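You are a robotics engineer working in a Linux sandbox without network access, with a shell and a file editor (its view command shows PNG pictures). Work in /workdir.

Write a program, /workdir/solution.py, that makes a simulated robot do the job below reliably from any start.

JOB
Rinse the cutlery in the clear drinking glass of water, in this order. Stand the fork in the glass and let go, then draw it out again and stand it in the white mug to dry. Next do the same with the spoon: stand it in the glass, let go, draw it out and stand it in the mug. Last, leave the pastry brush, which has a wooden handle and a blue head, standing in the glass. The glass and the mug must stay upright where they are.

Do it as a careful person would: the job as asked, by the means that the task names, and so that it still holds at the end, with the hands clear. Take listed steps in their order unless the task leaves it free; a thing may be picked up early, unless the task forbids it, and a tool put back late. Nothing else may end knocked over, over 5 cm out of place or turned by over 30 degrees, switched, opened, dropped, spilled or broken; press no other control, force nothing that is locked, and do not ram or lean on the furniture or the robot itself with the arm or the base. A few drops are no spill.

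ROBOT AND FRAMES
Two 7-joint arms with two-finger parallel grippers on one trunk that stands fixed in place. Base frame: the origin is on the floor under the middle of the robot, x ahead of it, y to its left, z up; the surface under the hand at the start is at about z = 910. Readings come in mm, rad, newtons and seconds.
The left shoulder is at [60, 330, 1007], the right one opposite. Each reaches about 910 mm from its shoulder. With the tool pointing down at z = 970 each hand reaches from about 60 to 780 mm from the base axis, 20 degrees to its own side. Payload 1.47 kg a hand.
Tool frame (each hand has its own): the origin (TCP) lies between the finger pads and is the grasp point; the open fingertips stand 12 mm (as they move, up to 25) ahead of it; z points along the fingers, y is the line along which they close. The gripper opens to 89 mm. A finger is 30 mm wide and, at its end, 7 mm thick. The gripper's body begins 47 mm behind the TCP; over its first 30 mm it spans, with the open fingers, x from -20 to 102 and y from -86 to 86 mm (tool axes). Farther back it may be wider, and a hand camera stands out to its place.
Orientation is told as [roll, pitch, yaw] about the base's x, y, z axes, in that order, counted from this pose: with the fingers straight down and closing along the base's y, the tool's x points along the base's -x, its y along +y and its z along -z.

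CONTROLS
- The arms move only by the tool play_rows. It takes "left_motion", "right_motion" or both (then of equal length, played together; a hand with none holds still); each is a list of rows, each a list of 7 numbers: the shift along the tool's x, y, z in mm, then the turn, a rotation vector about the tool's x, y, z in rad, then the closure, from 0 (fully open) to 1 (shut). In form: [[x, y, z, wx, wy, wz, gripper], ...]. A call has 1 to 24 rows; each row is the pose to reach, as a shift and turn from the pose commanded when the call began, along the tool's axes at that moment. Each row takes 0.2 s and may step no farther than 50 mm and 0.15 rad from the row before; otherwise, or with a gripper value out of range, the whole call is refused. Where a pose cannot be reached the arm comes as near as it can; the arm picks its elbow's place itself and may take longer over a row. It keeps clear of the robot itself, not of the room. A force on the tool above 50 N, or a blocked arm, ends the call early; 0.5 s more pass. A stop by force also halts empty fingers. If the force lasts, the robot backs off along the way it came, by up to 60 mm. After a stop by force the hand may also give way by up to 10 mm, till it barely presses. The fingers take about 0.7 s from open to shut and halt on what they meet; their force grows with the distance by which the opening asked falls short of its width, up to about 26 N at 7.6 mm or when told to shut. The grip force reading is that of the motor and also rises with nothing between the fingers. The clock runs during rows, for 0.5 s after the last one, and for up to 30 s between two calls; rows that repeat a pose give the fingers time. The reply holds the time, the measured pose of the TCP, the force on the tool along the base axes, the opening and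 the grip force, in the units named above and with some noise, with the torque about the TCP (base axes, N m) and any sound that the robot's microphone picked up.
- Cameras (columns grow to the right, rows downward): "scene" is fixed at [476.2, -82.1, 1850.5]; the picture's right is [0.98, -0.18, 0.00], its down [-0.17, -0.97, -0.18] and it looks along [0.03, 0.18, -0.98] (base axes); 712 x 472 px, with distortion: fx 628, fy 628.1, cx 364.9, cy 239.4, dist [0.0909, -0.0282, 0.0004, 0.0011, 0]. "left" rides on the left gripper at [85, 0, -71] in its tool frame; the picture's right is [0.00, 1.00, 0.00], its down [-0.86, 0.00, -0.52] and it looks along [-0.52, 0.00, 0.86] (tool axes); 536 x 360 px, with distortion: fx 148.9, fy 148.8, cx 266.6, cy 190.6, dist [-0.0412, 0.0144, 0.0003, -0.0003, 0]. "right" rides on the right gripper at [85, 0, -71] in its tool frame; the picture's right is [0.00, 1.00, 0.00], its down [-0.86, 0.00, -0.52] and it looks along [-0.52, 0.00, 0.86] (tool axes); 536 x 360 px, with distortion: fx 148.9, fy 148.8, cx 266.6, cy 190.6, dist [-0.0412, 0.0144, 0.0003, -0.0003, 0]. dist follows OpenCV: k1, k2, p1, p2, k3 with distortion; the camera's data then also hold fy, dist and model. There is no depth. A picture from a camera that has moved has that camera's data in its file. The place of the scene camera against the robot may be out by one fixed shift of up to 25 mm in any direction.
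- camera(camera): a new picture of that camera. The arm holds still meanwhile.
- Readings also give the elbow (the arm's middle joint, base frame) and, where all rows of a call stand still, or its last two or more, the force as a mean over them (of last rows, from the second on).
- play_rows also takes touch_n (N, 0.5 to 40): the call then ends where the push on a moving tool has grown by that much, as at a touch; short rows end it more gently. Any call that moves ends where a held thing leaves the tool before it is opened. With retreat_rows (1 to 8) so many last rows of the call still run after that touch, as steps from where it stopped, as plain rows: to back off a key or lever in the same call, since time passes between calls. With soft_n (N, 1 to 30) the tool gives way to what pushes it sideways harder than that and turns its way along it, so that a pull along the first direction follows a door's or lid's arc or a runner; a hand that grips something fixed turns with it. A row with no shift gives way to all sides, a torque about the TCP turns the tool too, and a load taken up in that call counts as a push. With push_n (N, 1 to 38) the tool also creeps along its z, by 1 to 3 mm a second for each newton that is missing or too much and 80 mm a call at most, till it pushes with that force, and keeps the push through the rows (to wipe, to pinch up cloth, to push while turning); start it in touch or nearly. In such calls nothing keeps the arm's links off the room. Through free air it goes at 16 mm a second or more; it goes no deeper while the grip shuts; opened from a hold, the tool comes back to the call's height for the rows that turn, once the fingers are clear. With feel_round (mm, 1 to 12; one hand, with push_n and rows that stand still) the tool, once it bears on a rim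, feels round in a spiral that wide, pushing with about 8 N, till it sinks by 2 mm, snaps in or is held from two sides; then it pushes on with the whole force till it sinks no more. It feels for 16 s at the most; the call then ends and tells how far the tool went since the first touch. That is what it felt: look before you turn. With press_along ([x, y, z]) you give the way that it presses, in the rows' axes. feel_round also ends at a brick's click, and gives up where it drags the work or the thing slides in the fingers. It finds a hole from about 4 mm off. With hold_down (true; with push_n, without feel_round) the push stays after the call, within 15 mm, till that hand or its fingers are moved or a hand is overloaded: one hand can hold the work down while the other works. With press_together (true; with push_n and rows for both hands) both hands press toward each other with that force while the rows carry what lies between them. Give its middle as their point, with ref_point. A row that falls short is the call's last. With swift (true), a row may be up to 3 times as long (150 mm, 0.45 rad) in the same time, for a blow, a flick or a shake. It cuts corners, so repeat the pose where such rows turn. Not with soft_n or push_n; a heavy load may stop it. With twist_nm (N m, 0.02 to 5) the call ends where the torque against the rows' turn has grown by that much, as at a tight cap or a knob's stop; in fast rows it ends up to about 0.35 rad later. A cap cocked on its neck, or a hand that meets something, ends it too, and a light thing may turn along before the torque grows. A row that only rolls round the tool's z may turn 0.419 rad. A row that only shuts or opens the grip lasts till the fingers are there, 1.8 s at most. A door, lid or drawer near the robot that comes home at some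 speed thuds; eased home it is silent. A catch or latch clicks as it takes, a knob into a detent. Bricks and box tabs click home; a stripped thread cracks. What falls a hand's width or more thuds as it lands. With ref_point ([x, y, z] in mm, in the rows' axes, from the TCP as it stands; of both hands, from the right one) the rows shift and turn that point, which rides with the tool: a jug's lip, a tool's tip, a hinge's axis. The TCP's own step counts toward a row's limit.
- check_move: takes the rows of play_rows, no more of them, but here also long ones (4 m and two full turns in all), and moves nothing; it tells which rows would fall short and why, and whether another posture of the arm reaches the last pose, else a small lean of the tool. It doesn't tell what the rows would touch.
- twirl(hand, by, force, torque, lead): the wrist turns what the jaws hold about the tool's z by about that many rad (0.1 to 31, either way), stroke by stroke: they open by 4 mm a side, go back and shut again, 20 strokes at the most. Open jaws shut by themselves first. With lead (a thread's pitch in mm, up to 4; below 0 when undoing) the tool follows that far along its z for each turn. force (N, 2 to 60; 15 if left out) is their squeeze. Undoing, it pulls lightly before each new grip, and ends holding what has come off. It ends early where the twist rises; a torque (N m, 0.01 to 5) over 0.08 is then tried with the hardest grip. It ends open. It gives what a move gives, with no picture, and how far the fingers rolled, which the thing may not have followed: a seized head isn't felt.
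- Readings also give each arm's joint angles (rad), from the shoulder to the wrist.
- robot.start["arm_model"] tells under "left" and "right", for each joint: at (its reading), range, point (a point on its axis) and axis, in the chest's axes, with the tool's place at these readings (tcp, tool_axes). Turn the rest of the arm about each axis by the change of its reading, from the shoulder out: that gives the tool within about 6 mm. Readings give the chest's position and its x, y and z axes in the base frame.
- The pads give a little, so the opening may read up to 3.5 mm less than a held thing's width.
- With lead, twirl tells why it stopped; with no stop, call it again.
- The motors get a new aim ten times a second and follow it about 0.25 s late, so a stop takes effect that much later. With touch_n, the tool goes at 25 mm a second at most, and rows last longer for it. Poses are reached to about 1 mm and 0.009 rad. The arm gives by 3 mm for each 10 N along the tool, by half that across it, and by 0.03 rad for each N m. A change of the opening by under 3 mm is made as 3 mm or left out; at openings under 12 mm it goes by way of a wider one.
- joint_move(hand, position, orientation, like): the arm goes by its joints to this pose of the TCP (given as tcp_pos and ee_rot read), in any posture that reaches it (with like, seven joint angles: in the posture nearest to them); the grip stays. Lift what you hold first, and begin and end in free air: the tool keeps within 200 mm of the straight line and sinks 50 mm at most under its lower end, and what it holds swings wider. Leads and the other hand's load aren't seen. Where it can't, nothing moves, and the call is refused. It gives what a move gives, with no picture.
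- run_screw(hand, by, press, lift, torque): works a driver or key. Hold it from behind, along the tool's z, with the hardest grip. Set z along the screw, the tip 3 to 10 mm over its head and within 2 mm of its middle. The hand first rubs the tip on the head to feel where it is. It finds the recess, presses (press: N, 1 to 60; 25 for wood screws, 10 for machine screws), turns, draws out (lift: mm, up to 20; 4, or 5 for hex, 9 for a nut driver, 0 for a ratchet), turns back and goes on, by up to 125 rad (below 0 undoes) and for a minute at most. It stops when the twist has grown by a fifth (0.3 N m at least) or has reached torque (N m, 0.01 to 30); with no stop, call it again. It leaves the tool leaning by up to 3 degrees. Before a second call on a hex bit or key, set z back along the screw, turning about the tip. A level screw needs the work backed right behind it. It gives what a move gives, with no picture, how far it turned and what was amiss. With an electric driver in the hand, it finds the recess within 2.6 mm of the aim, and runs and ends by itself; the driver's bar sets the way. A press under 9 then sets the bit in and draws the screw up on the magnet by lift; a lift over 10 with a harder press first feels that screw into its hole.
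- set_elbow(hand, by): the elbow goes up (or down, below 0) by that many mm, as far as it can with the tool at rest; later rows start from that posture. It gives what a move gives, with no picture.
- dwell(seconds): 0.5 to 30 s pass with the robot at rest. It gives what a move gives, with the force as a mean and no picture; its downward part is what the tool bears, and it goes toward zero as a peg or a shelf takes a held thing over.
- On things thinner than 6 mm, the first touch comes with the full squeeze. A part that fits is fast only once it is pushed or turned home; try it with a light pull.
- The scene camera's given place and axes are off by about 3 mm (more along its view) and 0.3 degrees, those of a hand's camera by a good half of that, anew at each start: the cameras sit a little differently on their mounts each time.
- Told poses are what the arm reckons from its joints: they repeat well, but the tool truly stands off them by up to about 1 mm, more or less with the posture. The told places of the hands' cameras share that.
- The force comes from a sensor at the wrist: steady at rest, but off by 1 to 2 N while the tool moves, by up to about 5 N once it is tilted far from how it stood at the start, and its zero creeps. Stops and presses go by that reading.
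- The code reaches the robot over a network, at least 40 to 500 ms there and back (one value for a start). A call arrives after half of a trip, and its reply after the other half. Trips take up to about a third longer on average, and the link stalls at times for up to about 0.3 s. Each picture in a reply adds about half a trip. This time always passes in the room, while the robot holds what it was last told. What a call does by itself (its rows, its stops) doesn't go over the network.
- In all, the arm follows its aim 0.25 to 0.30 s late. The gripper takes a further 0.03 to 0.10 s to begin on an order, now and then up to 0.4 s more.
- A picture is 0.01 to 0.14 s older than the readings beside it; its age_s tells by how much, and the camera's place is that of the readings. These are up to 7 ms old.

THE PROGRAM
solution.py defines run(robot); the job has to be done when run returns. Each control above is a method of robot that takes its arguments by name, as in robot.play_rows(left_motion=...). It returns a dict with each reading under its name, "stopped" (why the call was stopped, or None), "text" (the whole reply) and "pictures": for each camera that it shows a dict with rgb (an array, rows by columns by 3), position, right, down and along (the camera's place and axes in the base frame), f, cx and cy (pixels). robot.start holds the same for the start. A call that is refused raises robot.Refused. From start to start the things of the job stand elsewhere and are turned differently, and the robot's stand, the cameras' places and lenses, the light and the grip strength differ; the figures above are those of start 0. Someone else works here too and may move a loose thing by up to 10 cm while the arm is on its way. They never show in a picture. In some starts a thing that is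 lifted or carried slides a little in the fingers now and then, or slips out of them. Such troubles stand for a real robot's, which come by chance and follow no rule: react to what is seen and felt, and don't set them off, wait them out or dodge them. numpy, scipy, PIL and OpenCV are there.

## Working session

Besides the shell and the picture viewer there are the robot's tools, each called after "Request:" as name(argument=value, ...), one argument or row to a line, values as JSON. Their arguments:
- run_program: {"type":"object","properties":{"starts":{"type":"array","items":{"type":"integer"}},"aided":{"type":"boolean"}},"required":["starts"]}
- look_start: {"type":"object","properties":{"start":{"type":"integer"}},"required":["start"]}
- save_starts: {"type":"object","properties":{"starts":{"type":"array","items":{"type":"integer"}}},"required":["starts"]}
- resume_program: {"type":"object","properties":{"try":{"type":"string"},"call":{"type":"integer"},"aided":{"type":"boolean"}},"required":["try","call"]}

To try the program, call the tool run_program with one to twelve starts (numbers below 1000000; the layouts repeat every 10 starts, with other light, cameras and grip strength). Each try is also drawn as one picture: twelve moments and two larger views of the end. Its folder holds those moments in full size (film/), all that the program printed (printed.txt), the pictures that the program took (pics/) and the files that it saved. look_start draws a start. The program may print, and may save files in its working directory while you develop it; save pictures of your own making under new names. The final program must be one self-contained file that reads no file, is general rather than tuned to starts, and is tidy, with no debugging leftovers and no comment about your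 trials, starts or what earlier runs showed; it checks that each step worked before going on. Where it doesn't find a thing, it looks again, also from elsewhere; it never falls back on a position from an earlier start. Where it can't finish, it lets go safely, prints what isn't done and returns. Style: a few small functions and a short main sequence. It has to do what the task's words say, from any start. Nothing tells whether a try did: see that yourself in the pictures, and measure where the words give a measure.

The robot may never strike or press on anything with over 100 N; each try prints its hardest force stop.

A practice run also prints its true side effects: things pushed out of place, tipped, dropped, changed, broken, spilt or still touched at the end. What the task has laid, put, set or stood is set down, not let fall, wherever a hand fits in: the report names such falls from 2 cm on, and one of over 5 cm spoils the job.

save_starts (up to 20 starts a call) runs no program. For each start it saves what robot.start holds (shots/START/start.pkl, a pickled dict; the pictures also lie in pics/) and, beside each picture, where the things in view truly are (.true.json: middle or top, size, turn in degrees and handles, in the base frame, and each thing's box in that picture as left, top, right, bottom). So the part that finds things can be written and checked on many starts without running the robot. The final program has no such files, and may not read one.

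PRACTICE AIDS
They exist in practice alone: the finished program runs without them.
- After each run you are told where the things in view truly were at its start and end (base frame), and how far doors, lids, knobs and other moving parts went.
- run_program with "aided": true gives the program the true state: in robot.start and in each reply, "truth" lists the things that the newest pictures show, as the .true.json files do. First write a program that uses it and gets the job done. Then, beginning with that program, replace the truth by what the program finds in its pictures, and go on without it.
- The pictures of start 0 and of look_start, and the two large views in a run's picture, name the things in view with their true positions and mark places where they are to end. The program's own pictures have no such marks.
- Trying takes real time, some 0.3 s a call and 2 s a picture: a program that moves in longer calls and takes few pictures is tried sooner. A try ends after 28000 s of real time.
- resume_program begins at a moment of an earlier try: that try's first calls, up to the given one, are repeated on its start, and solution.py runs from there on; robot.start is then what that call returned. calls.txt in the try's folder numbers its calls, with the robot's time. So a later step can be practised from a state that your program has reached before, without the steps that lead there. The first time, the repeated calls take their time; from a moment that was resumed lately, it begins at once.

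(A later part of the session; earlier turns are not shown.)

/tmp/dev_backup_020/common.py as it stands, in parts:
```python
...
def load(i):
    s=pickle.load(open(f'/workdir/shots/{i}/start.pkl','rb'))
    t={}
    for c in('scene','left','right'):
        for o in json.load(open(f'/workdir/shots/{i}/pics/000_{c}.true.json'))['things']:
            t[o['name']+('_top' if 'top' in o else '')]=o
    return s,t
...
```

Request:
run_program(
  starts=[130,131,132,133,134,135,136,137,138,139],
  aided=true,
)

```text
start 130: the program ran to its end; ended at 527 s after 342 calls; force stops 0; side effects: none; picture: runs/024_start130/film.png
truly, at the start (base frame, mm): fork middle [658.0, 54.0, 921.0], turned -171.0 degrees; tumbler top [635.0, 186.0, 922.0], turned -119.0 degrees; mug top [820.0, 17.0, 917.0], turned -78.0 degrees; spoon middle [478.0, 136.0, 919.0], turned -63.0 degrees; pastry brush middle [480.0, -100.0, 916.0], turned -45.0 degrees; dish cloth middle [525.0, -318.0, 914.0], its own corners [[405.0, -213.0, 916.0], [420.0, -438.0, 913.0], [646.0, -419.0, 913.0], [630.0, -204.0, 913.0]], 99% lying open; tumbler middle [635.0, 186.0, 956.0], turned -119.0 degrees; kettle switch middle [683.0, -304.0, 948.0], turned to 0.0 degrees (shut 0.0, open 14.0)
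truly, at the end (base frame, mm): fork middle [802.0, 33.0, 1000.0], turned -45.0 degrees; tumbler top [635.0, 186.0, 922.0], turned -119.0 degrees; mug top [827.0, 19.0, 917.0], turned -80.0 degrees; spoon middle [802.0, 10.0, 992.0], turned 20.0 degrees; pastry brush middle [612.0, 215.0, 1010.0], turned -50.0 degrees; dish cloth middle [525.0, -318.0, 914.0], its own corners [[405.0, -213.0, 916.0], [420.0, -438.0, 913.0], [646.0, -419.0, 913.0], [630.0, -204.0, 913.0]], 99% lying open; tumbler middle [635.0, 186.0, 956.0], turned -119.0 degrees; kettle switch middle [683.0, -304.0, 948.0], turned to 0.0 degrees (shut 0.0, open 14.0)
truly, parts that move: kettle switch turns from 0 (shut) to 14 (open) degrees: 0 at the start, 0 to 0 on the way, 0 at the end; kettle lid turns from 0 (shut) to 82 (open) degrees: -0 at the start, -0 to -0 on the way, -0 at the end; top sink unit drawer slides from 0 (shut) to 475 (open) mm: 0 at the start, 0 to 0 on the way, 0 at the end; second sink unit drawer slides from 0 (shut) to 475 (open) mm: 0 at the start, 0 to 0 on the way, 0 at the end; tap spout turns from 0 (shut) to 60 (open) degrees: 0 at the start, 0 to 0 on the way, 0 at the end; tap lever turns from 0 (shut) to 40 (open) degrees: 0 at the start, 0 to 0 on the way, 0 at the end
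setback: the glass is not where it was

start 131: the program ran to its end; ended at 499 s after 330 calls; force stops 0; side effects: none; picture: runs/024_start131/film.png
truly, at the start (base frame, mm): fork middle [483.0, 56.0, 921.0], turned -94.0 degrees; tumbler top [558.0, 123.0, 922.0], turned -97.0 degrees; mug top [579.0, -134.0, 917.0], turned 18.0 degrees; spoon middle [390.0, 50.0, 919.0], turned -78.0 degrees; pastry brush middle [430.0, -150.0, 916.0], turned -45.0 degrees; mug middle [596.0, -129.0, 957.0], turned 18.0 degrees; tumbler middle [558.0, 123.0, 956.0], turned -97.0 degrees; dish cloth middle [475.0, -368.0, 914.0], its own corners [[355.0, -263.0, 916.0], [370.0, -488.0, 913.0], [596.0, -469.0, 913.0], [580.0, -255.0, 913.0]], 99% lying open; kettle switch middle [633.0, -354.0, 948.0], turned to 0.0 degrees (shut 0.0, open 14.0); kettle lid middle [743.0, -358.0, 1125.0], turned to -0.0 degrees (shut 0.0, open 82.0)
truly, at the end (base frame, mm): fork middle [554.0, -121.0, 999.0], turned -14.0 degrees; tumbler top [558.0, 123.0, 922.0], turned -97.0 degrees; mug top [579.0, -134.0, 917.0], turned 18.0 degrees; spoon middle [577.0, -108.0, 993.0], turned -81.0 degrees; pastry brush middle [540.0, 154.0, 1011.0], turned -59.0 degrees; dish cloth middle [475.0, -368.0, 914.0], its own corners [[355.0, -263.0, 916.0], [370.0, -488.0, 913.0], [596.0, -469.0, 913.0], [580.0, -255.0, 913.0]], 99% lying open; kettle switch middle [633.0, -354.0, 948.0], turned to 0.0 degrees (shut 0.0, open 14.0); tumbler middle [558.0, 123.0, 956.0], turned -97.0 degrees; mug middle [596.0, -129.0, 957.0], turned 18.0 degrees; kettle lid middle [743.0, -358.0, 1125.0], turned to -0.0 degrees (shut 0.0, open 82.0)
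truly, parts that move: kettle switch turns from 0 (shut) to 14 (open) degrees: 0 at the start, 0 to 0 on the way, 0 at the end; kettle lid turns from 0 (shut) to 82 (open) degrees: -0 at the start, -0 to -0 on the way, -0 at the end; top sink unit drawer slides from 0 (shut) to 475 (open) mm: 0 at the start, 0 to 0 on the way, 0 at the end; tap spout turns from 0 (shut) to 60 (open) degrees: 0 at the start, 0 to 0 on the way, 0 at the end; tap lever turns from 0 (shut) to 40 (open) degrees: 0 at the start, 0 to 0 on the way, 0 at the end
setback: the spoon has slid in the left hand

start 132: the program ran to its end; ended at 532 s after 335 calls; force stops 0; side effects: none; picture: runs/024_start132/film.png
truly, at the start (base frame, mm): fork middle [514.0, 184.0, 921.0], turned 55.0 degrees; tumbler top [672.0, 132.0, 922.0], turned -114.0 degrees; mug top [619.0, -39.0, 917.0], turned 116.0 degrees; spoon middle [400.0, 140.0, 919.0], turned -90.0 degrees; pastry brush middle [413.0, -59.0, 916.0], turned 11.0 degrees; dish cloth middle [475.0, -268.0, 914.0], its own corners [[355.0, -163.0, 916.0], [370.0, -388.0, 913.0], [596.0, -369.0, 913.0], [580.0, -154.0, 913.0]], 99% lying open; mug middle [611.0, -23.0, 957.0], turned 116.0 degrees; tumbler middle [672.0, 132.0, 956.0], turned -114.0 degrees
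truly, at the end (base frame, mm): fork middle [595.0, -26.0, 999.0], turned -18.0 degrees; mug top [619.0, -40.0, 917.0], turned 115.0 degrees; spoon middle [617.0, -14.0, 993.0], turned -82.0 degrees; pastry brush middle [644.0, 155.0, 1010.0], turned -40.0 degrees; dish cloth middle [475.0, -268.0, 914.0], its own corners [[355.0, -163.0, 916.0], [370.0, -388.0, 913.0], [596.0, -369.0, 913.0], [580.0, -154.0, 913.0]], 99% lying open; kettle switch middle [633.0, -254.0, 948.0], turned to 0.0 degrees (shut 0.0, open 14.0); kettle lid middle [743.0, -258.0, 1125.0], turned to -0.0 degrees (shut 0.0, open 82.0)
truly, parts that move: kettle switch turns from 0 (shut) to 14 (open) degrees: 0 at the start, 0 to 0 on the way, 0 at the end; top sink unit drawer slides from 0 (shut) to 475 (open) mm: 0 at the start, 0 to 0 on the way, 0 at the end; kettle lid turns from 0 (shut) to 82 (open) degrees: -0 at the start, -0 to -0 on the way, -0 at the end; second sink unit drawer slides from 0 (shut) to 475 (open) mm: 0 at the start, 0 to 0 on the way, 0 at the end; tap spout turns from 0 (shut) to 60 (open) degrees: 0 at the start, 0 to 0 on the way, 0 at the end; tap lever turns from 0 (shut) to 40 (open) degrees: 0 at the start, 0 to 0 on the way, 0 at the end
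setback: the fingers did not come down on the counter beside the fork

start 133: the program ran to its end; ended at 737 s after 443 calls; force stops 0; side effects: none; picture: runs/024_start133/film.png
truly, at the start (base frame, mm): fork middle [527.0, 226.0, 922.0], turned -140.0 degrees; tumbler top [862.0, 98.0, 922.0], turned 116.0 degrees; mug top [590.0, -24.0, 917.0], turned -55.0 degrees; spoon middle [390.0, 245.0, 919.0], turned -78.0 degrees; pastry brush middle [400.0, -72.0, 916.0], turned 30.0 degrees; mug middle [600.0, -39.0, 957.0], turned -55.0 degrees; dish cloth middle [475.0, -268.0, 914.0], its own corners [[355.0, -163.0, 916.0], [370.0, -388.0, 913.0], [596.0, -369.0, 913.0], [580.0, -155.0, 913.0]], 99% lying open; kettle switch middle [633.0, -254.0, 948.0], turned to 0.0 degrees (shut 0.0, open 14.0); kettle lid middle [743.0, -258.0, 1125.0], turned to -0.0 degrees (shut 0.0, open 82.0)
truly, at the end (base frame, mm): fork middle [565.0, -10.0, 1000.0], turned -16.0 degrees; mug top [590.0, -24.0, 917.0], turned -55.0 degrees; spoon middle [586.0, 3.0, 993.0], turned -79.0 degrees; pastry brush middle [835.0, 122.0, 1010.0], turned -42.0 degrees; dish cloth middle [475.0, -268.0, 914.0], its own corners [[355.0, -163.0, 916.0], [370.0, -388.0, 913.0], [596.0, -369.0, 913.0], [580.0, -155.0, 913.0]], 99% lying open; kettle switch middle [633.0, -254.0, 948.0], turned to 0.0 degrees (shut 0.0, open 14.0); kettle lid middle [743.0, -258.0, 1125.0], turned to -0.0 degrees (shut 0.0, open 82.0)
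truly, parts that move: kettle switch turns from 0 (shut) to 14 (open) degrees: 0 at the start, 0 to 0 on the way, 0 at the end; kettle lid turns from 0 (shut) to 82 (open) degrees: -0 at the start, -0 to -0 on the way, -0 at the end; tap spout turns from 0 (shut) to 60 (open) degrees: 0 at the start, 0 to 0 on the way, 0 at the end; tap lever turns from 0 (shut) to 40 (open) degrees: 0 at the start, 0 to 0 on the way, 0 at the end; top sink unit drawer slides from 0 (shut) to 475 (open) mm: 0 at the start, 0 to 0 on the way, 0 at the end; wall cupboard light button slides from 0 (shut) to 2 (open) mm: -0 at the start, -0 to -0 on the way, -0 at the end
setback: the fork has slid in the left hand
setback: the spoon has slid in the right hand
setback: the left arm has no clear way

start 134: the program ran to its end; ended at 501 s after 339 calls; force stops 0; side effects: none; picture: runs/024_start134/film.png
truly, at the start (base frame, mm): fork middle [447.0, 174.0, 921.0], turned 64.0 degrees; tumbler top [683.0, 142.0, 922.0], turned -24.0 degrees; mug top [578.0, -37.0, 917.0], turned 63.0 degrees; spoon middle [300.0, 155.0, 919.0], turned 89.0 degrees; pastry brush middle [365.0, -63.0, 916.0], turned -33.0 degrees; mug middle [586.0, -21.0, 957.0], turned 63.0 degrees; dish cloth middle [425.0, -268.0, 914.0], its own corners [[305.0, -163.0, 916.0], [320.0, -388.0, 913.0], [546.0, -369.0, 913.0], [530.0, -155.0, 913.0]], 99% lying open; kettle lid middle [693.0, -258.0, 1125.0], turned to -0.0 degrees (shut 0.0, open 82.0); kettle switch middle [583.0, -254.0, 948.0], turned to 0.0 degrees (shut 0.0, open 14.0); tumbler middle [683.0, 142.0, 956.0], turned -24.0 degrees; kettle middle [678.0, -282.0, 1024.0], turned -120.0 degrees
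truly, at the end (base frame, mm): fork middle [553.0, -26.0, 999.0], turned -17.0 degrees; mug top [578.0, -37.0, 917.0], turned 63.0 degrees; spoon middle [576.0, -13.0, 995.0], turned -79.0 degrees; pastry brush middle [656.0, 166.0, 1010.0], turned -41.0 degrees; dish cloth middle [425.0, -268.0, 914.0], its own corners [[305.0, -163.0, 916.0], [320.0, -388.0, 913.0], [546.0, -369.0, 913.0], [530.0, -155.0, 913.0]], 99% lying open; kettle switch middle [583.0, -254.0, 948.0], turned to 0.0 degrees (shut 0.0, open 14.0); kettle lid middle [693.0, -258.0, 1125.0], turned to -0.0 degrees (shut 0.0, open 82.0); kettle middle [678.0, -282.0, 1024.0], turned -120.0 degrees
truly, parts that move: kettle lid turns from 0 (shut) to 82 (open) degrees: -0 at the start, -0 to -0 on the way, -0 at the end; kettle switch turns from 0 (shut) to 14 (open) degrees: 0 at the start, 0 to 0 on the way, 0 at the end; top sink unit drawer slides from 0 (shut) to 475 (open) mm: 0 at the start, 0 to 0 on the way, 0 at the end; tap spout turns from 0 (shut) to 60 (open) degrees: 0 at the start, 0 to 0 on the way, 0 at the end; tap lever turns from 0 (shut) to 40 (open) degrees: 0 at the start, 0 to 0 on the way, 0 at the end; second sink unit drawer slides from 0 (shut) to 475 (open) mm: 0 at the start, 0 to 0 on the way, 0 at the end
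setback: the spoon does not show well in the right hand
setback: the left arm has no clear way

start 135: the program ran to its end; ended at 1054 s after 635 calls; force stops 0; side effects: none; picture: runs/024_start135/film.png
truly, at the start (base frame, mm): fork middle [611.0, 218.0, 921.0], turned 26.0 degrees; tumbler top [759.0, -8.0, 922.0], turned 146.0 degrees; mug top [627.0, 40.0, 917.0], turned 92.0 degrees; spoon middle [413.0, 216.0, 920.0], turned -133.0 degrees; pastry brush middle [436.0, 4.0, 916.0], turned -1.0 degrees; dish cloth middle [475.0, -268.0, 914.0], its own corners [[355.0, -163.0, 916.0], [370.0, -388.0, 913.0], [596.0, -369.0, 913.0], [580.0, -155.0, 913.0]], 99% lying open; mug middle [626.0, 58.0, 957.0], turned 92.0 degrees; kettle switch middle [633.0, -254.0, 948.0], turned to 0.0 degrees (shut 0.0, open 14.0); kettle lid middle [743.0, -258.0, 1125.0], turned to -0.0 degrees (shut 0.0, open 82.0); tumbler middle [759.0, -8.0, 956.0], turned 146.0 degrees; top sink unit drawer middle [574.0, -178.0, 787.0], slid to 0.0 (shut 0.0, open 475.0); kettle middle [728.0, -282.0, 1024.0], turned -120.0 degrees
truly, at the end (base frame, mm): fork middle [600.0, 49.0, 1000.0], turned -8.0 degrees; spoon middle [620.0, 66.0, 993.0], turned -70.0 degrees; pastry brush middle [741.0, 23.0, 1011.0], turned -61.0 degrees; dish cloth middle [475.0, -268.0, 914.0], its own corners [[355.0, -163.0, 916.0], [370.0, -388.0, 913.0], [596.0, -369.0, 913.0], [580.0, -155.0, 913.0]], 99% lying open; kettle switch middle [633.0, -254.0, 948.0], turned to 0.0 degrees (shut 0.0, open 14.0); kettle lid middle [743.0, -258.0, 1125.0], turned to -0.0 degrees (shut 0.0, open 82.0)
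truly, parts that move: kettle switch turns from 0 (shut) to 14 (open) degrees: 0 at the start, 0 to 0 on the way, 0 at the end; kettle lid turns from 0 (shut) to 82 (open) degrees: -0 at the start, -0 to -0 on the way, -0 at the end; top sink unit drawer slides from 0 (shut) to 475 (open) mm: 0 at the start, 0 to 0 on the way, 0 at the end; tap lever turns from 0 (shut) to 40 (open) degrees: 0 at the start, 0 to 0 on the way, 0 at the end; tap spout turns from 0 (shut) to 60 (open) degrees: 0 at the start, 0 to 0 on the way, 0 at the end
setback: the pastry brush has slid in the left hand
setback: the left arm has no clear way
setback: the left arm has no clear way
setback: the left arm has no clear way
setback: the left arm has no clear way
setback: the glass is not where it was
setback: the glass is not where it was
setback: the right arm has no clear way
setback: the glass is not where it was
setback: the glass is not where it was

start 136: the program ran to its end; ended at 526 s after 354 calls; force stops 0; side effects: none; picture: runs/024_start136/film.png
truly, at the start (base frame, mm): fork middle [500.0, 111.0, 921.0], turned -68.0 degrees; tumbler top [818.0, 139.0, 922.0], turned 16.0 degrees; mug top [713.0, -82.0, 917.0], turned -104.0 degrees; spoon middle [360.0, 169.0, 919.0], turned 81.0 degrees; pastry brush middle [432.0, -57.0, 916.0], turned 175.0 degrees; dish cloth middle [475.0, -318.0, 914.0], its own corners [[355.0, -213.0, 916.0], [370.0, -438.0, 913.0], [596.0, -419.0, 913.0], [580.0, -205.0, 913.0]], 99% lying open; kettle switch middle [633.0, -304.0, 948.0], turned to 0.0 degrees (shut 0.0, open 14.0); kettle lid middle [743.0, -308.0, 1125.0], turned to -0.0 degrees (shut 0.0, open 82.0); mug middle [709.0, -99.0, 957.0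], turned -104.0 degrees
truly, at the end (base frame, mm): fork middle [688.0, -70.0, 999.0], turned -13.0 degrees; mug top [713.0, -82.0, 917.0], turned -104.0 degrees; spoon middle [711.0, -56.0, 993.0], turned -80.0 degrees; pastry brush middle [787.0, 157.0, 1010.0], turned -30.0 degrees; dish cloth middle [475.0, -318.0, 914.0], its own corners [[355.0, -213.0, 916.0], [370.0, -438.0, 913.0], [596.0, -419.0, 913.0], [580.0, -205.0, 913.0]], 99% lying open; kettle switch middle [633.0, -304.0, 948.0], turned to 0.0 degrees (shut 0.0, open 14.0); kettle lid middle [743.0, -308.0, 1125.0], turned to -0.0 degrees (shut 0.0, open 82.0)
truly, parts that move: kettle switch turns from 0 (shut) to 14 (open) degrees: 0 at the start, 0 to 0 on the way, 0 at the end; kettle lid turns from 0 (shut) to 82 (open) degrees: -0 at the start, -0 to -0 on the way, -0 at the end; top sink unit drawer slides from 0 (shut) to 475 (open) mm: 0 at the start, 0 to 0 on the way, 0 at the end; tap spout turns from 0 (shut) to 60 (open) degrees: 0 at the start, 0 to 0 on the way, 0 at the end; tap lever turns from 0 (shut) to 40 (open) degrees: 0 at the start, 0 to 0 on the way, 0 at the end

start 137: the program ran to its end; ended at 820 s after 441 calls; force stops 0; side effects: none; picture: runs/024_start137/film.png
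truly, at the start (base frame, mm): fork middle [489.0, 170.0, 921.0], turned -91.0 degrees; tumbler top [809.0, 189.0, 922.0], turned 136.0 degrees; mug top [771.0, -18.0, 917.0], turned 65.0 degrees; spoon middle [365.0, 106.0, 919.0], turned 74.0 degrees; pastry brush middle [523.0, -45.0, 916.0], turned 169.0 degrees; dish cloth middle [475.0, -268.0, 914.0], its own corners [[355.0, -163.0, 916.0], [370.0, -388.0, 913.0], [596.0, -369.0, 913.0], [580.0, -154.0, 913.0]], 99% lying open; kettle switch middle [633.0, -254.0, 948.0], turned to 0.0 degrees (shut 0.0, open 14.0); kettle lid middle [743.0, -258.0, 1125.0], turned to -0.0 degrees (shut 0.0, open 82.0); kettle middle [728.0, -282.0, 1024.0], turned -120.0 degrees; top sink unit drawer middle [575.0, -178.0, 787.0], slid to 0.0 (shut 0.0, open 475.0)
truly, at the end (base frame, mm): fork middle [747.0, -10.0, 999.0], turned -12.0 degrees; mug top [773.0, -21.0, 917.0], turned 66.0 degrees; spoon middle [758.0, 0.0, 994.0], turned -59.0 degrees; pastry brush middle [777.0, 207.0, 1010.0], turned -30.0 degrees; dish cloth middle [475.0, -268.0, 914.0], its own corners [[355.0, -163.0, 916.0], [370.0, -388.0, 913.0], [596.0, -369.0, 913.0], [580.0, -154.0, 913.0]], 99% lying open; kettle switch middle [633.0, -254.0, 948.0], turned to 0.0 degrees (shut 0.0, open 14.0); kettle lid middle [743.0, -258.0, 1125.0], turned to -0.0 degrees (shut 0.0, open 82.0)
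truly, parts that move: kettle switch turns from 0 (shut) to 14 (open) degrees: 0 at the start, 0 to 0 on the way, 0 at the end; kettle lid turns from 0 (shut) to 82 (open) degrees: -0 at the start, -0 to -0 on the way, -0 at the end; top sink unit drawer slides from 0 (shut) to 475 (open) mm: 0 at the start, 0 to 0 on the way, 0 at the end; second sink unit drawer slides from 0 (shut) to 475 (open) mm: 0 at the start, 0 to 0 on the way, 0 at the end; tap spout turns from 0 (shut) to 60 (open) degrees: 0 at the start, 0 to 0 on the way, 0 at the end; tap lever turns from 0 (shut) to 40 (open) degrees: 0 at the start, 0 to 0 on the way, 0 at the end
setback: the spoon has slid in the left hand
setback: the pastry brush has slid in the left hand
setback: the left arm has no clear way
setback: the left arm has no clear way
setback: the left arm has no clear way
setback: the left arm has no clear way

start 138: the program ran to its end; ended at 515 s after 343 calls; force stops 0; side effects: none; picture: runs/024_start138/film.png
truly, at the start (base frame, mm): fork middle [629.0, 144.0, 921.0], turned -177.0 degrees; tumbler top [821.0, 144.0, 922.0], turned 133.0 degrees; mug top [755.0, -57.0, 917.0], turned 174.0 degrees; spoon middle [467.0, 23.0, 919.0], turned -160.0 degrees; pastry brush middle [518.0, -99.0, 916.0], turned -157.0 degrees; dish cloth middle [525.0, -318.0, 914.0], its own corners [[405.0, -213.0, 916.0], [420.0, -438.0, 913.0], [646.0, -419.0, 913.0], [630.0, -204.0, 913.0]], 99% lying open; kettle switch middle [683.0, -304.0, 948.0], turned to 0.0 degrees (shut 0.0, open 14.0); mug middle [737.0, -55.0, 957.0], turned 174.0 degrees; top sink unit drawer middle [625.0, -228.0, 787.0], slid to 0.0 (shut 0.0, open 475.0)
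truly, at the end (base frame, mm): fork middle [736.0, -37.0, 1000.0], turned -57.0 degrees; spoon middle [728.0, -58.0, 993.0], turned 4.0 degrees; pastry brush middle [791.0, 161.0, 1010.0], turned -30.0 degrees; dish cloth middle [525.0, -318.0, 914.0], its own corners [[405.0, -213.0, 916.0], [420.0, -438.0, 913.0], [646.0, -419.0, 913.0], [630.0, -204.0, 913.0]], 99% lying open; kettle switch middle [683.0, -304.0, 948.0], turned to 0.0 degrees (shut 0.0, open 14.0)
truly, parts that move: kettle switch turns from 0 (shut) to 14 (open) degrees: 0 at the start, 0 to 0 on the way, 0 at the end; top sink unit drawer slides from 0 (shut) to 475 (open) mm: 0 at the start, 0 to 0 on the way, 0 at the end; kettle lid turns from 0 (shut) to 82 (open) degrees: -0 at the start, -0 to -0 on the way, -0 at the end; tap lever turns from 0 (shut) to 40 (open) degrees: 0 at the start, 0 to 0 on the way, 0 at the end; tap spout turns from 0 (shut) to 60 (open) degrees: 0 at the start, 0 to 0 on the way, 0 at the end

start 139: the program ran to its end; ended at 704 s after 395 calls; force stops 0; side effects: none; picture: runs/024_start139/film.png
truly, at the start (base frame, mm): fork middle [491.0, 150.0, 921.0], turned 98.0 degrees; tumbler top [635.0, 173.0, 922.0], turned 131.0 degrees; mug top [800.0, -76.0, 917.0], turned 89.0 degrees; spoon middle [407.0, 167.0, 919.0], turned 99.0 degrees; pastry brush middle [515.0, -31.0, 916.0], turned 147.0 degrees; tumbler middle [635.0, 173.0, 956.0], turned 131.0 degrees; dish cloth middle [475.0, -268.0, 914.0], its own corners [[355.0, -163.0, 916.0], [370.0, -388.0, 913.0], [596.0, -369.0, 913.0], [580.0, -154.0, 913.0]], 99% lying open
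truly, at the end (base frame, mm): fork middle [770.0, -67.0, 1000.0], turned -13.0 degrees; tumbler top [635.0, 173.0, 922.0], turned 131.0 degrees; mug top [796.0, -79.0, 917.0], turned 81.0 degrees; spoon middle [787.0, -54.0, 992.0], turned -71.0 degrees; pastry brush middle [608.0, 196.0, 1010.0], turned -39.0 degrees; dish cloth middle [475.0, -268.0, 914.0], its own corners [[355.0, -163.0, 916.0], [370.0, -388.0, 913.0], [596.0, -369.0, 913.0], [580.0, -154.0, 913.0]], 99% lying open; kettle switch middle [633.0, -254.0, 948.0], turned to 0.0 degrees (shut 0.0, open 14.0); tumbler middle [635.0, 173.0, 956.0], turned 131.0 degrees; kettle lid middle [743.0, -258.0, 1125.0], turned to -0.0 degrees (shut 0.0, open 82.0)
truly, parts that move: kettle switch turns from 0 (shut) to 14 (open) degrees: 0 at the start, 0 to 0 on the way, 0 at the end; top sink unit drawer slides from 0 (shut) to 475 (open) mm: 0 at the start, 0 to 0 on the way, 0 at the end; kettle lid turns from 0 (shut) to 82 (open) degrees: -0 at the start, -0 to -0 on the way, -0 at the end; second sink unit drawer slides from 0 (shut) to 475 (open) mm: 0 at the start, 0 to 0 on the way, 0 at the end; tap spout turns from 0 (shut) to 60 (open) degrees: 0 at the start, 0 to 0 on the way, 0 at the end; tap lever turns from 0 (shut) to 40 (open) degrees: 0 at the start, 0 to 0 on the way, 0 at the end
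setback: the right hand missed the spoon
setback: the pastry brush slipped out
```

```bash
cd /workdir/dev; export OMP_NUM_THREADS=1; cat t33.py; python t33.py '024_*'; awk '/pastry brush/{f=1} f' ../runs/024_start135/debug.txt | tail -n 110 | cut -c1-220
```

```text
# when did the vessels move?
from data import *
import sys
for pat in sys.argv[1:]:
  for d in sorted(glob.glob('/workdir/runs/'+pat)):
    L=pickle.load(open(d+'/log.pkl','rb')); out=[]
    for name in ('mug','tumbler'):
        last=None
        for n,l in enumerate(L):
            if name+'_top' not in l['fresh']: continue
            p=np.array(l['truth'][name+'_top']['top'][:2])
            if last is not None and np.linalg.norm(p-last[1])>2.9: out.append('%s #%d(%s)->#%d(%s) %s'%(name,last[0],L[last[0]]['step'],n,l['step'],p-last[1]))
            last=n,p
    if out: print(d[-12:],*out)
024_start130 mug #42(stand)->#43(stand) [6. 3.]
024_start137 mug #40(stand)->#48(stand) [ 2. -3.]
024_start139 mug #23(stand)->#24(stand) [-3. -3.]
    find glass [56] 28 False grade 0.19 rivals []  err  cpu 0.1
    find mug [56] 28 False grade 0.51 rivals []  err  cpu 0.0
    side 0 truth [476.0, -8.0, 915.0] tilt 179 fresh True
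    find pastry brush [56] 125 True grade 0.81 rivals [0.19, 0.24] [477. -10.] err (array([1., 1.]), 0) cpu 1.3
    touch right {'step': 0.8, 'touch': 3} left [-0.   0.   4.4] [0.  0.2 0.4]
    take right 21.1 [-0.7 -0.4  3. ] at -0
hand_over ['right', 'left'] call 354 t 611
    go right 4 of 250 [ 480.  -16. 1098.] q [ 0.4 -0.2  0.   2.   0.7  0.9 -1.3] calls 3 cpu 0.6
    go left 226 of 432 [ 379.   29. 1048.] q [ 1.1 -0.3  0.1  2.5 -1.3  1.2  2.1] calls 5 cpu 0.2
    hold right pastry brush 58 grade [0.55, 0.56] w 21.1 eye [ -49. -141.  120.] change [[1.0, 1.0], [1.0, -2.0]] err [[99.0, 1.0, -83.0], [-124.0, -1.0, 103.0]] prior err [[100.0, 1.0, -83.0], [-126.0, -1.0, 102.0]]
    go left 0 of 3 [ 514.  177. 1097.] q [-0.3  0.2  0.1  1.9  1.3  1.8 -2.2] calls 7 cpu 0.3
    take left 17.3 [-0.4 -0.3  0. ] at -87
stand ['left', 'glass'] call 378 t 652
    NO ROUTE left
    go right 0 of 2 [ 310. -330. 1190.] q [-0.3 -1.  -0.   2.2  0.3  1.5 -0.8] calls 5 cpu 0.3
    go left 204 of 264 [ 640.  -51. 1206.] q [ 1.   0.4 -0.2  1.2 -1.   1.2  1.4] calls 15 cpu 1.0
    REFUSED it found no way there; nothing moved
    SWING FAILED right [-0.4  -0.87  0.08  2.72  0.29  2.17 -0.22] [-0.34 -0.92  0.03  2.48  0.3   1.86 -0.49]
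    REFUSED it found no way there; nothing moved
    SWING FAILED right [-0.17 -0.35  0.84  2.41  0.14  2.02  1.22] [-0.2  -0.53  0.55  2.43  0.19  1.96  0.66]
    go right 156 of 432 [ 558.  156. 1052.] q [ 1.1  1.2  0.1  0.6 -1.6  1.9  1.8] calls 15 cpu 3.7
    hold left pastry brush 61 grade [0.65, 0.65] w 17.3 eye [ -64.  289. -109.] change [[-0.0, 0.0], [-0.0, 3.0]] err [[38.0, -0.0, -69.0], [-48.0, -1.0, 89.0]] prior err [[38.0, -0.0, -69.0], [-45.0, -1.0, 87.0]]
    find glass [61] 125 False grade 0.25 rivals []  err  cpu 0.1
    refind glass [0.25, 0.55] moved 3 err [-2.  1.]
    find glass [62] 125 False grade 0.26 rivals []  err  cpu 0.1
  TROUBLE the glass is not where it was call 415
seek ['', 'glass'] call 415 t 702
    REFUSED it found no way there; nothing moved
    SWING FAILED right [ 0.37 -0.31  0.49  2.36 -0.11  2.66 -0.98] [ 0.55 -0.05  0.42  2.18 -0.21  2.71 -0.7 ]
    go right 0 of 2 [ 310. -330. 1190.] q [-0.3 -1.  -0.   2.2  0.3  1.5 -0.8] calls 11 cpu 0.4
    find glass [64] 300 True grade 0.58 rivals [0.45] [759. -23.] err [ -0. -15.] cpu 0.2
stand ['left', 'glass'] call 427 t 718
    go left 200 of 264 [ 631.  -23. 1206.] q [ 0.8  0.1 -0.1  1.6 -1.   0.7  1.2] calls 3 cpu 0.7
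    REFUSED it found no way there; nothing moved
    SWING FAILED right [ 1.1   0.2   0.12  2.26 -0.55  2.65  0.78] [ 0.73 -0.03  0.19  2.2  -0.55  2.57  0.62]
    go right 156 of 432 [ 556.  143. 1052.] q [ 1.3  1.1 -0.3  0.8 -1.3  1.7  1.9] calls 14 cpu 2.5
    hold left pastry brush 67 grade [0.67, 0.67] w 17.3 eye [-105.  213. -185.] change [[1.0, -2.0], [1.0, 0.0]] err [[38.0, -1.0, -67.0], [-45.0, -0.0, 88.0]] prior err [[36.0, -1.0, -67.0], [-45.0, -0.0, 87.0]]
    find glass [67] 125 False grade 0.28 rivals []  err  cpu 0.1
  TROUBLE the glass is not where it was call 448
seek ['', 'glass'] call 448 t 747
    NO ROUTE right
    NO ROUTE right
  TROUBLE the right arm has no clear way call 448
seek ['', 'glass'] call 448 t 747
    go right 17 of 20 [ 427. -190. 1219.] q [ 0.  -0.4 -0.   1.9  0.6  1.5 -1.3] calls 11 cpu 1.3
    find glass [68] 300 True grade 0.64 rivals [0.35] [761.  -7.] err [2. 1.] cpu 0.2
stand ['left', 'glass'] call 460 t 769
    go left 200 of 264 [ 634.   -7. 1208.] q [ 0.7  0.1 -0.1  1.6 -1.   0.7  1.2] calls 4 cpu 0.7
    go right 156 of 432 [ 558.  159. 1052.] q [ 1.2  1.3 -0.3  0.5 -1.3  1.8  1.8] calls 10 cpu 1.4
    hold left pastry brush 71 grade [0.68, 0.68] w 17.3 eye [-102.  213. -187.] change [[0.0, -0.0], [0.0, -1.0]] err [[36.0, 0.0, -66.0], [-42.0, 0.0, 86.0]] prior err [[35.0, 0.0, -66.0], [-43.0, 0.0, 87.0]]
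    find glass [71] 125 False grade 0.23 rivals []  err  cpu 0.1
    refind glass [0.23, 0.57] moved 3 err [-2.  1.]
    find glass [72] 125 False grade 0.22 rivals []  err  cpu 0.1
  TROUBLE the glass is not where it was call 481
seek ['', 'glass'] call 481 t 800
    go right 0 of 2 [ 310. -330. 1190.] q [-0.3 -1.  -0.   2.2  0.3  1.5 -0.8] calls 10 cpu 1.4
    find glass [74] 300 False grade 0.56 rivals []  err  cpu 0.2
    go right 16 of 20 [ 411.  -62. 1167.] q [-0.1 -0.6  0.3  2.2  1.   1.2 -1.4] calls 2 cpu 0.0
    find glass [75] 300 True grade 0.69 rivals [0.29] [764.  -8.] err [5. 0.] cpu 0.2
stand ['left', 'glass'] call 495 t 821
    NO ROUTE left
    go right 0 of 2 [ 310. -330. 1190.] q [-0.3 -1.  -0.   2.2  0.3  1.5 -0.8] calls 2 cpu 0.0
    go left 202 of 264 [ 640.  -30. 1208.] q [ 1.3  0.3 -0.7  1.4 -0.8  0.8  1.2] calls 7 cpu 0.8
    go right 156 of 432 [ 561.  156. 1052.] q [ 1.2  1.2 -0.3  0.6 -1.3  1.8  1.8] calls 11 cpu 1.5
    hold left pastry brush 78 grade [0.68, 0.69] w 17.3 eye [ -86.  254. -152.] change [[1.0, 0.0], [1.0, 1.0]] err [[36.0, -1.0, -67.0], [-44.0, -0.0, 87.0]] prior err [[36.0, -1.0, -67.0], [-43.0, -0.0, 86.0]]
    find glass [78] 125 False grade 0.28 rivals []  err  cpu 0.1
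    refind glass [0.28, 0.55] moved 7 err [-2.  0.]
    find glass [79] 125 False grade 0.29 rivals []  err  cpu 0.1
  TROUBLE the glass is not where it was call 520
seek ['', 'glass'] call 520 t 856
    NO ROUTE right
    NO ROUTE right
    go right 8 of 20 [ 478. -129. 1167.] q [ 0.  -0.7  0.4  2.4  0.2  0.5  0.1] calls 14 cpu 3.8
    find glass [81] 300 True grade 0.58 rivals [0.34] [763.  -8.] err [4. 0.] cpu 0.2
lay_down ['left'] call 535 t 880
    go right 0 of 2 [ 310. -330. 1190.] q [-0.3 -1.  -0.   2.2  0.3  1.5 -0.8] calls 3 cpu 0.0
    go left 57 of 288 [ 390.  -30. 1094.] q [ 1.2  0.1 -0.   1.6 -0.6  1.6 -1.2] calls 6 cpu 0.7
pick ['', 'pastry brush'] call 548 t 910
    go left 0 of 2 [ 310.  330. 1190.] q [-0.3 -1.  -0.   2.2  0.3  1.5 -0.8] calls 5 cpu 0.0
    go right 1 of 270 [ 449.   28. 1055.] q [ 0.7  0.2  0.   1.6  0.   1.4 -0. ] calls 6 cpu 0.6
    go right 1 of 270 [ 449.   28. 1055.] q [ 0.7  0.2  0.   1.6  0.   1.4 -0. ] calls 1 cpu 0.3
    find glass [82] 28 False grade 0.00 rivals []  err  cpu 0.1
    find mug [82] 28 False grade 0.31 rivals []  err  cpu 0.0
    side 0 truth [442.0, 23.0, 916.0] tilt 0 fresh True
    find pastry brush [82] 125 True grade 0.77 rivals [0.15, 0.19] [445.  23.] err (array([ 2., -3.]), 1) cpu 1.2
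    touch right {'step': 0.8, 'touch': 3} left [ 0.2 -0.4  3.9] [-0.2 -0.4  0.8]
    take right 21.8 [-0.9  0.5  4. ] at 1
hand_over ['right', 'left'] call 567 t 946
    go right 9 of 250 [ 502.  -31. 1121.] q [0.2 0.  0.1 1.8 1.  1.4 1.4] calls 3 cpu 0.6
    go left 256 of 432 [ 398.   -8. 1043.] q [ 0.9  0.3  0.5  2.1 -1.5  2.   2.4] calls 5 cpu 0.2
    hold right pastry brush 84 grade [0.56, 0.56] w 21.8 eye [ -12. -171.   79.] change [[-2.0, 1.0], [-2.0, -5.0]] err [[0.0, -2.0, 1.0], [0.0, 1.0, -2.0]] prior err [[2.0, -2.0, 1.0], [2.0, 1.0, 4.0]]
    go left 0 of 3 [ 470.  157. 1174.] q [-0.1 -0.3 -0.   2.2  1.2  1.4 -1.8] calls 10 cpu 0.3
    take left 17.3 [ 0.6  1.2 -0.2] at -88
stand ['left', 'glass'] call 594 t 991
    go left 188 of 264 [ 698.  104. 1207.] q [ 0.   0.2  0.1  1.5  1.   0.9 -1.4] calls 5 cpu 2.1
    go right 245 of 432 [ 620.  -54. 1058.] q [-0.   0.3  0.7  2.3  0.4 -0.9 -0.4] calls 7 cpu 0.4
    hold left pastry brush 87 grade [0.72, 0.72] w 17.3 eye [ -23. -201.   17.] change [[3.0, 1.0], [3.0, 3.0]] err [[3.0, -0.0, 2.0], [3.0, 1.0, 1.0]] prior err [[0.0, -0.0, 2.0], [0.0, 1.0, -2.0]]
    find glass [87] 125 True grade 0.54 rivals [0.33] [761.  -8.] err [2. 0.] cpu 0.1
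    refind glass [0.54, 0.57] moved 2 err [1. 0.]
    find glass [88] 125 True grade 0.55 rivals [0.34] [761.  -8.] err [2. 0.] cpu 0.1
    refind glass [0.55, 0.41] moved 1 err [2. 0.]
    touch left {'step': 0.8, 'touch': 2.5} left [-0.2  0.2 23.5] [-0.3  0.4  0.5]
    find glass [90] 125 True grade 0.52 rivals [0.32] [761.  -8.] err [2. 0.] cpu 0.1
    refind glass [0.52, 0.77] moved 2 err [0. 1.]
    find glass [92] 125 True grade 0.44 rivals [0.28] [761.  -8.] err [ 2. -0.] cpu 0.1
    refind glass [0.44, 0.68] moved 0 err [0. 1.]
    standing pastry brush 92 20 grade 0.69 heading -60 -> -56 err (array([[ 1., -0.,  5.]]), -61)
    go right 0 of 2 [ 310. -330. 1190.] q [-0.3 -1.  -0.   2.2  0.3  1.5 -0.8] calls 7 cpu 0.3
    go left 0 of 2 [ 310.  330. 1190.] q [-0.3 -1.  -0.   2.2  0.3  1.5 -0.8] calls 5 cpu 0.0
END calls 635 cpu 97
```

View /workdir/runs/024_start135/film.png

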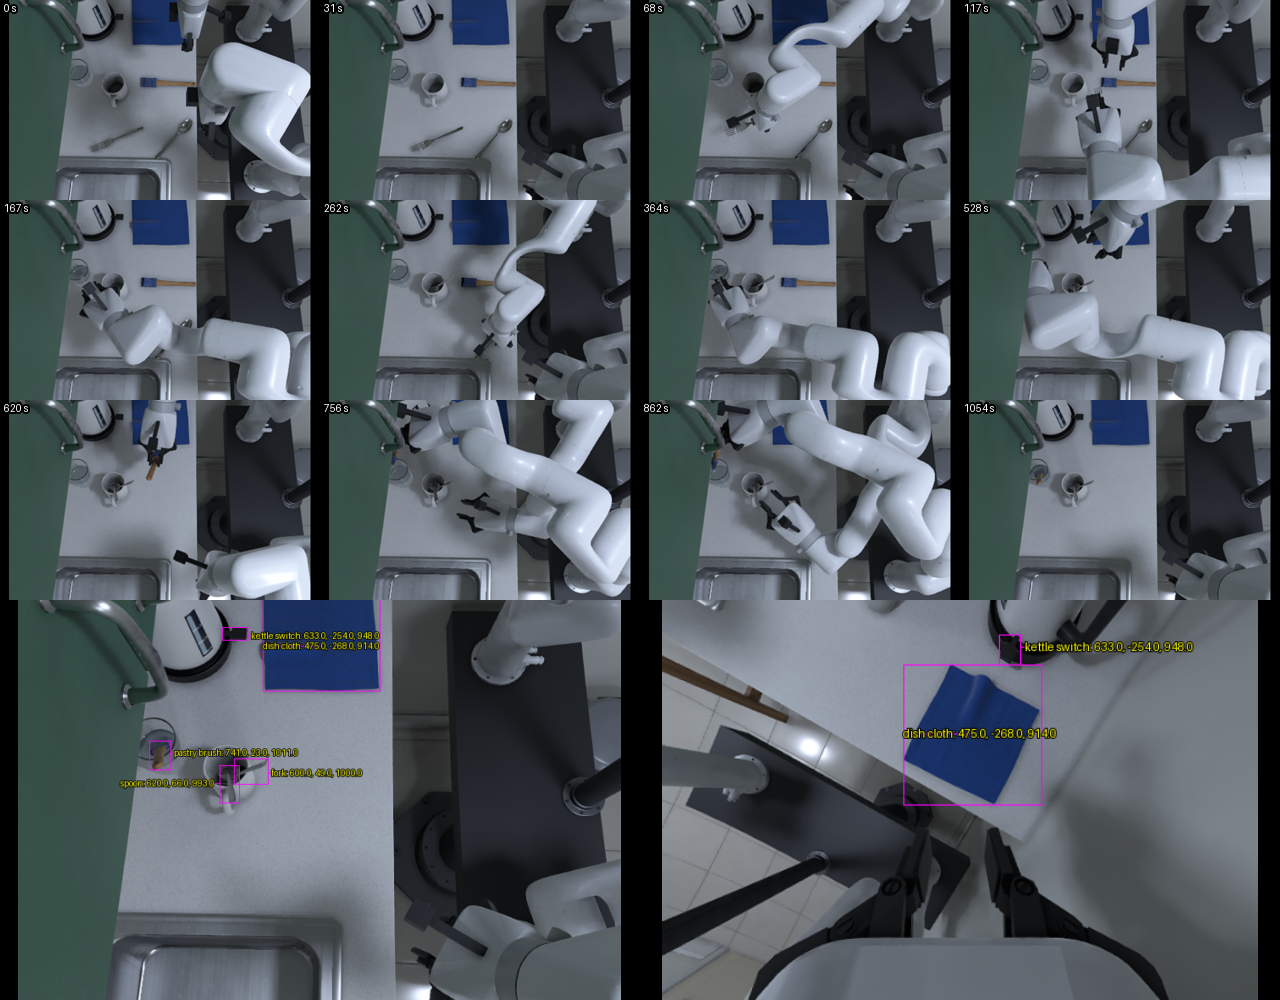

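```bash
cd /workdir/dev; export OMP_NUM_THREADS=1; cat > /tmp/pp.py <<'E'
import pickle,sys,numpy as np,cv2
d=sys.argv[1]; L=pickle.load(open(f'/workdir/runs/{d}/log.pkl','rb'))
ims=[]
for n in map(int,sys.argv[2:]):
    im=cv2.resize(L[n]['picture']['rgb'][...,::-1],(536,360)).copy(); cv2.putText(im,f"{n} {L[n]['camera']}",(5,15),0,.5,(0,255,255)); ims.append(im)
while len(ims)%3: ims.append(ims[0]*0)
cv2.imwrite('/tmp/s.png',np.vstack([np.hstack(ims[i:i+3]) for i in range(0,len(ims),3)]))
E
python /tmp/pp.py 024_start135 59 61 62 63 87 88; grep -n "pastry brush" -m3 ../runs/024_start135/debug.txt >/dev/null; awk '/^pick.*pastry/{f=1} f' ../runs/024_start135/debug.txt | head -n 40 | cut -c1-240; echo; awk '/^pick.*pastry/{f=1} f' ../runs/024_start137/debug.txt | head -n 40 | cut -c1-240
```

```text
pick ['', 'pastry brush'] call 242 t 410
    go left 0 of 2 [ 310.  330. 1190.] q [-0.3 -1.  -0.   2.2  0.3  1.5 -0.8] calls 4 cpu 0.0
    go right 0 of 270 [ 439.    4. 1055.] q [ 0.7  0.1 -0.   1.7  0.   1.4 -2.4] calls 6 cpu 0.8
    go right 0 of 270 [ 439.    4. 1055.] q [ 0.7  0.1 -0.   1.7  0.   1.4 -2.4] calls 1 cpu 0.5
    find glass [49] 28 False grade 0.06 rivals []  err  cpu 0.0
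    find mug [49] 28 True grade 0.63 rivals [0.22] [626.  38.] err [-1. -2.] cpu 0.1
    find pastry brush [49] 125 True grade 0.81 rivals [0.39, 0.3] [438.   2.] err (array([ 2., -2.]), 0) cpu 0.9
    touch right {'step': 0.8, 'touch': 3} left [0.3 0.1 4.3] [0.  0.1 0.7]
    take right 21.8 [-0.8 -0.9  3.9] at 1
hand_over ['right', 'left'] call 260 t 447
    go right 4 of 250 [ 480.  -16. 1097.] q [ 0.4 -0.2  0.   2.   0.7  0.9 -1.3] calls 3 cpu 0.7
    go left 225 of 432 [ 381.   29. 1024.] q [ 1.6 -0.2 -0.3  2.5 -1.6  1.4  2.4] calls 6 cpu 0.2
    hold right pastry brush 51 grade [0.53] w 21.8 eye [ -23. -160.  100.] change [[0.0, 2.0], [0.0, -3.0]] err [[2.0, -0.0, 4.0], [2.0, 0.0, -1.0]] prior err [[2.0, -0.0, 2.0], [2.0, 0.0, 2.0]]
    go left 0 of 3 [ 514.  177. 1098.] q [-0.3  0.2  0.1  1.9  1.3  1.8 -2.2] calls 11 cpu 0.3
    take left 17.3 [ 1.  -0.2  0. ] at -87
stand ['left', 'glass'] call 289 t 492
    go left 188 of 264 [ 696.  103. 1207.] q [ 0.   0.2  0.1  1.5  1.   0.9 -1.4] calls 9 cpu 1.3
    go right 242 of 432 [ 650.  -42. 1066.] q [ 1.5  0.4 -1.2  2.2 -0.4 -0.5  0.7] calls 6 cpu 0.4
    hold left pastry brush 54 grade [0.52, 0.51] w 8.8 eye [ -16.  -18. -141.] change [[-8.0, -8.0], [-15.0, 40.0]] err [[20.0, 0.0, -56.0], [-33.0, -2.0, 75.0]] prior err [[23.0, -0.0, -45.0], [-1.0, -2.0, 47.0]]
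  TROUBLE the pastry brush has slid in the left hand call 308
stand ['left', 'glass'] call 308 t 519
  TROUBLE the left arm has no clear way call 308
stand ['left', 'glass'] call 308 t 519
  TROUBLE the left arm has no clear way call 308
stand ['left', 'glass'] call 308 t 519
  TROUBLE the left arm has no clear way call 308
stand ['left', 'glass'] call 308 t 519
  TROUBLE the left arm has no clear way call 308
lay_down ['left'] call 308 t 519
    go right 0 of 2 [ 310. -330. 1190.] q [-0.3 -1.  -0.   2.2  0.3  1.5 -0.8] calls 14 cpu 0.4
    go left 38 of 288 [ 446.   31. 1090.] q [0.1 0.1 0.  2.  1.2 1.6 2.7] calls 6 cpu 0.7
    touch left {'step': 3, 'touch': 8} left [1.3 2.4 8.6] [0.3 0.  1.5]
pick ['', 'pastry brush'] call 332 t 568
    go left 1 of 2 [ 310.  330. 1190.] q [-0.3 -0.9 -0.   2.2  0.4  1.6 -1.1] calls 5 cpu 0.0
    go right 0 of 270 [ 451.  -39. 1055.] q [ 0.6  0.  -0.   1.8  0.   1.4 -0.9] calls 7 cpu 0.7
    go right 0 of 270 [ 451.  -39. 1055.] q [ 0.6  0.  -0.   1.8  0.   1.4 -0.9] calls 1 cpu 0.5
    find glass [55] 28 False grade 0.12 rivals []  err  cpu 0.1
    find mug [55] 28 True grade 0.67 rivals [0.21] [628.  40.] err [ 1. -0.] cpu 0.1
    side 0 truth [476.0, -8.0, 915.0] tilt 179 fresh True
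    find pastry brush [55] 125 True grade 0.86 rivals [0.2, 0.24] [476.  -9.] err (array([1., 0.]), 0) cpu 1.3

pick ['', 'pastry brush'] call 264 t 490
    go left 0 of 2 [ 310.  330. 1190.] q [-0.3 -1.  -0.   2.2  0.3  1.5 -0.8] calls 5 cpu 0.0
    go right 0 of 270 [ 522.  -40. 1055.] q [ 0.6  0.2  0.   1.5 -0.   1.4  0.7] calls 7 cpu 0.8
    go right 0 of 270 [ 522.  -40. 1055.] q [ 0.6  0.2  0.   1.5 -0.   1.4  0.7] calls 1 cpu 0.5
    find glass [50] 28 False grade 0.00 rivals []  err  cpu 0.1
    find mug [50] 28 False grade 0.00 rivals []  err  cpu 0.0
    find pastry brush [50] 125 True grade 0.80 rivals [0.36, 0.29] [525. -46.] err (array([-3.,  1.]), 0) cpu 0.8
    touch right {'step': 0.8, 'touch': 3} left [0.2 0.4 3.8] [-0.3 -0.2  0.7]
    take right 20.3 [ 0.6 -1.   3.8] at -1
hand_over ['right', 'left'] call 284 t 532
    go right 4 of 250 [ 480.  -15. 1097.] q [ 0.4 -0.2  0.   2.   0.7  0.9 -1.3] calls 3 cpu 0.6
    go left 225 of 432 [ 381.   29. 1024.] q [ 1.6 -0.2 -0.3  2.5 -1.6  1.4  2.4] calls 6 cpu 0.2
    hold right pastry brush 52 grade [0.55] w 20.3 eye [ -29. -159.  101.] change [[7.0, 2.0], [7.0, -3.0]] err [[4.0, -1.0, 4.0], [4.0, -0.0, -1.0]] prior err [[-3.0, -1.0, 2.0], [-3.0, -0.0, 2.0]]
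    go left 0 of 3 [ 513.  172. 1094.] q [-0.3  0.2  0.1  1.9  1.3  1.8 -2.2] calls 10 cpu 0.4
    take left 17.2 [-0.6  0.1  2.1] at -88
stand ['left', 'glass'] call 312 t 583
    go left 202 of 264 [ 682.  167. 1206.] q [ 0.4  0.  -0.   1.8 -1.   0.5  1.2] calls 8 cpu 0.7
    go right 281 of 432 [ 654.   64. 1079.] q [-0.2  0.7  1.   2.   0.1 -0.7 -0.6] calls 6 cpu 0.4
    hold left pastry brush 55 grade [0.49] w 13.3 eye [-207. -126.  -89.] change [[24.0, 0.0], [-2.0, 94.0]] err [[39.0, 1.0, -30.0], [12.0, 1.0, 67.0]] prior err [[16.0, 1.0, -31.0], [16.0, 1.0, -27.0]]
  TROUBLE the pastry brush has slid in the left hand call 330
stand ['left', 'glass'] call 330 t 610
  TROUBLE the left arm has no clear way call 330
stand ['left', 'glass'] call 330 t 610
  TROUBLE the left arm has no clear way call 330
stand ['left', 'glass'] call 330 t 610
  TROUBLE the left arm has no clear way call 330
stand ['left', 'glass'] call 330 t 610
  TROUBLE the left arm has no clear way call 330
lay_down ['left'] call 330 t 610
    go right 1 of 2 [ 310. -330. 1190.] q [-0.3 -0.9 -0.   2.2  0.4  1.6 -1.1] calls 9 cpu 0.3
    go left 134 of 288 [ 450.  197. 1110.] q [-0.2 -0.2 -0.   2.2  1.2  1.7 -2.1] calls 11 cpu 0.7
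pick ['', 'pastry brush'] call 354 t 660
    go left 1 of 2 [ 310.  330. 1190.] q [-0.3 -0.9 -0.   2.2  0.4  1.6 -1.1] calls 4 cpu 0.0
    go right 1 of 270 [ 451.  101. 1055.] q [ 0.8  0.4 -0.   1.3 -0.   1.5  2.4] calls 8 cpu 0.7
    go right 1 of 270 [ 451.  101. 1055.] q [ 0.8  0.4 -0.   1.3 -0.   1.5  2.4] calls 1 cpu 0.4
    find glass [56] 28 True grade 0.61 rivals [0.35] [800. 182.] err [-8. -7.] cpu 0.1
    find mug [56] 28 False grade 0.00 rivals []  err  cpu 0.0
    side 0 truth [450.0, 134.0, 925.0] tilt 90 fresh True
    find pastry brush [56] 125 True grade 0.69 rivals [0.1, 0.13] [455. 129.] err (array([5., 5.]), 0) cpu 1.0
    go right 1 of 270 [ 455.  129. 1055.] q [ 0.9  0.5 -0.   1.1 -0.   1.5  2.4] calls 1 cpu 0.4
```

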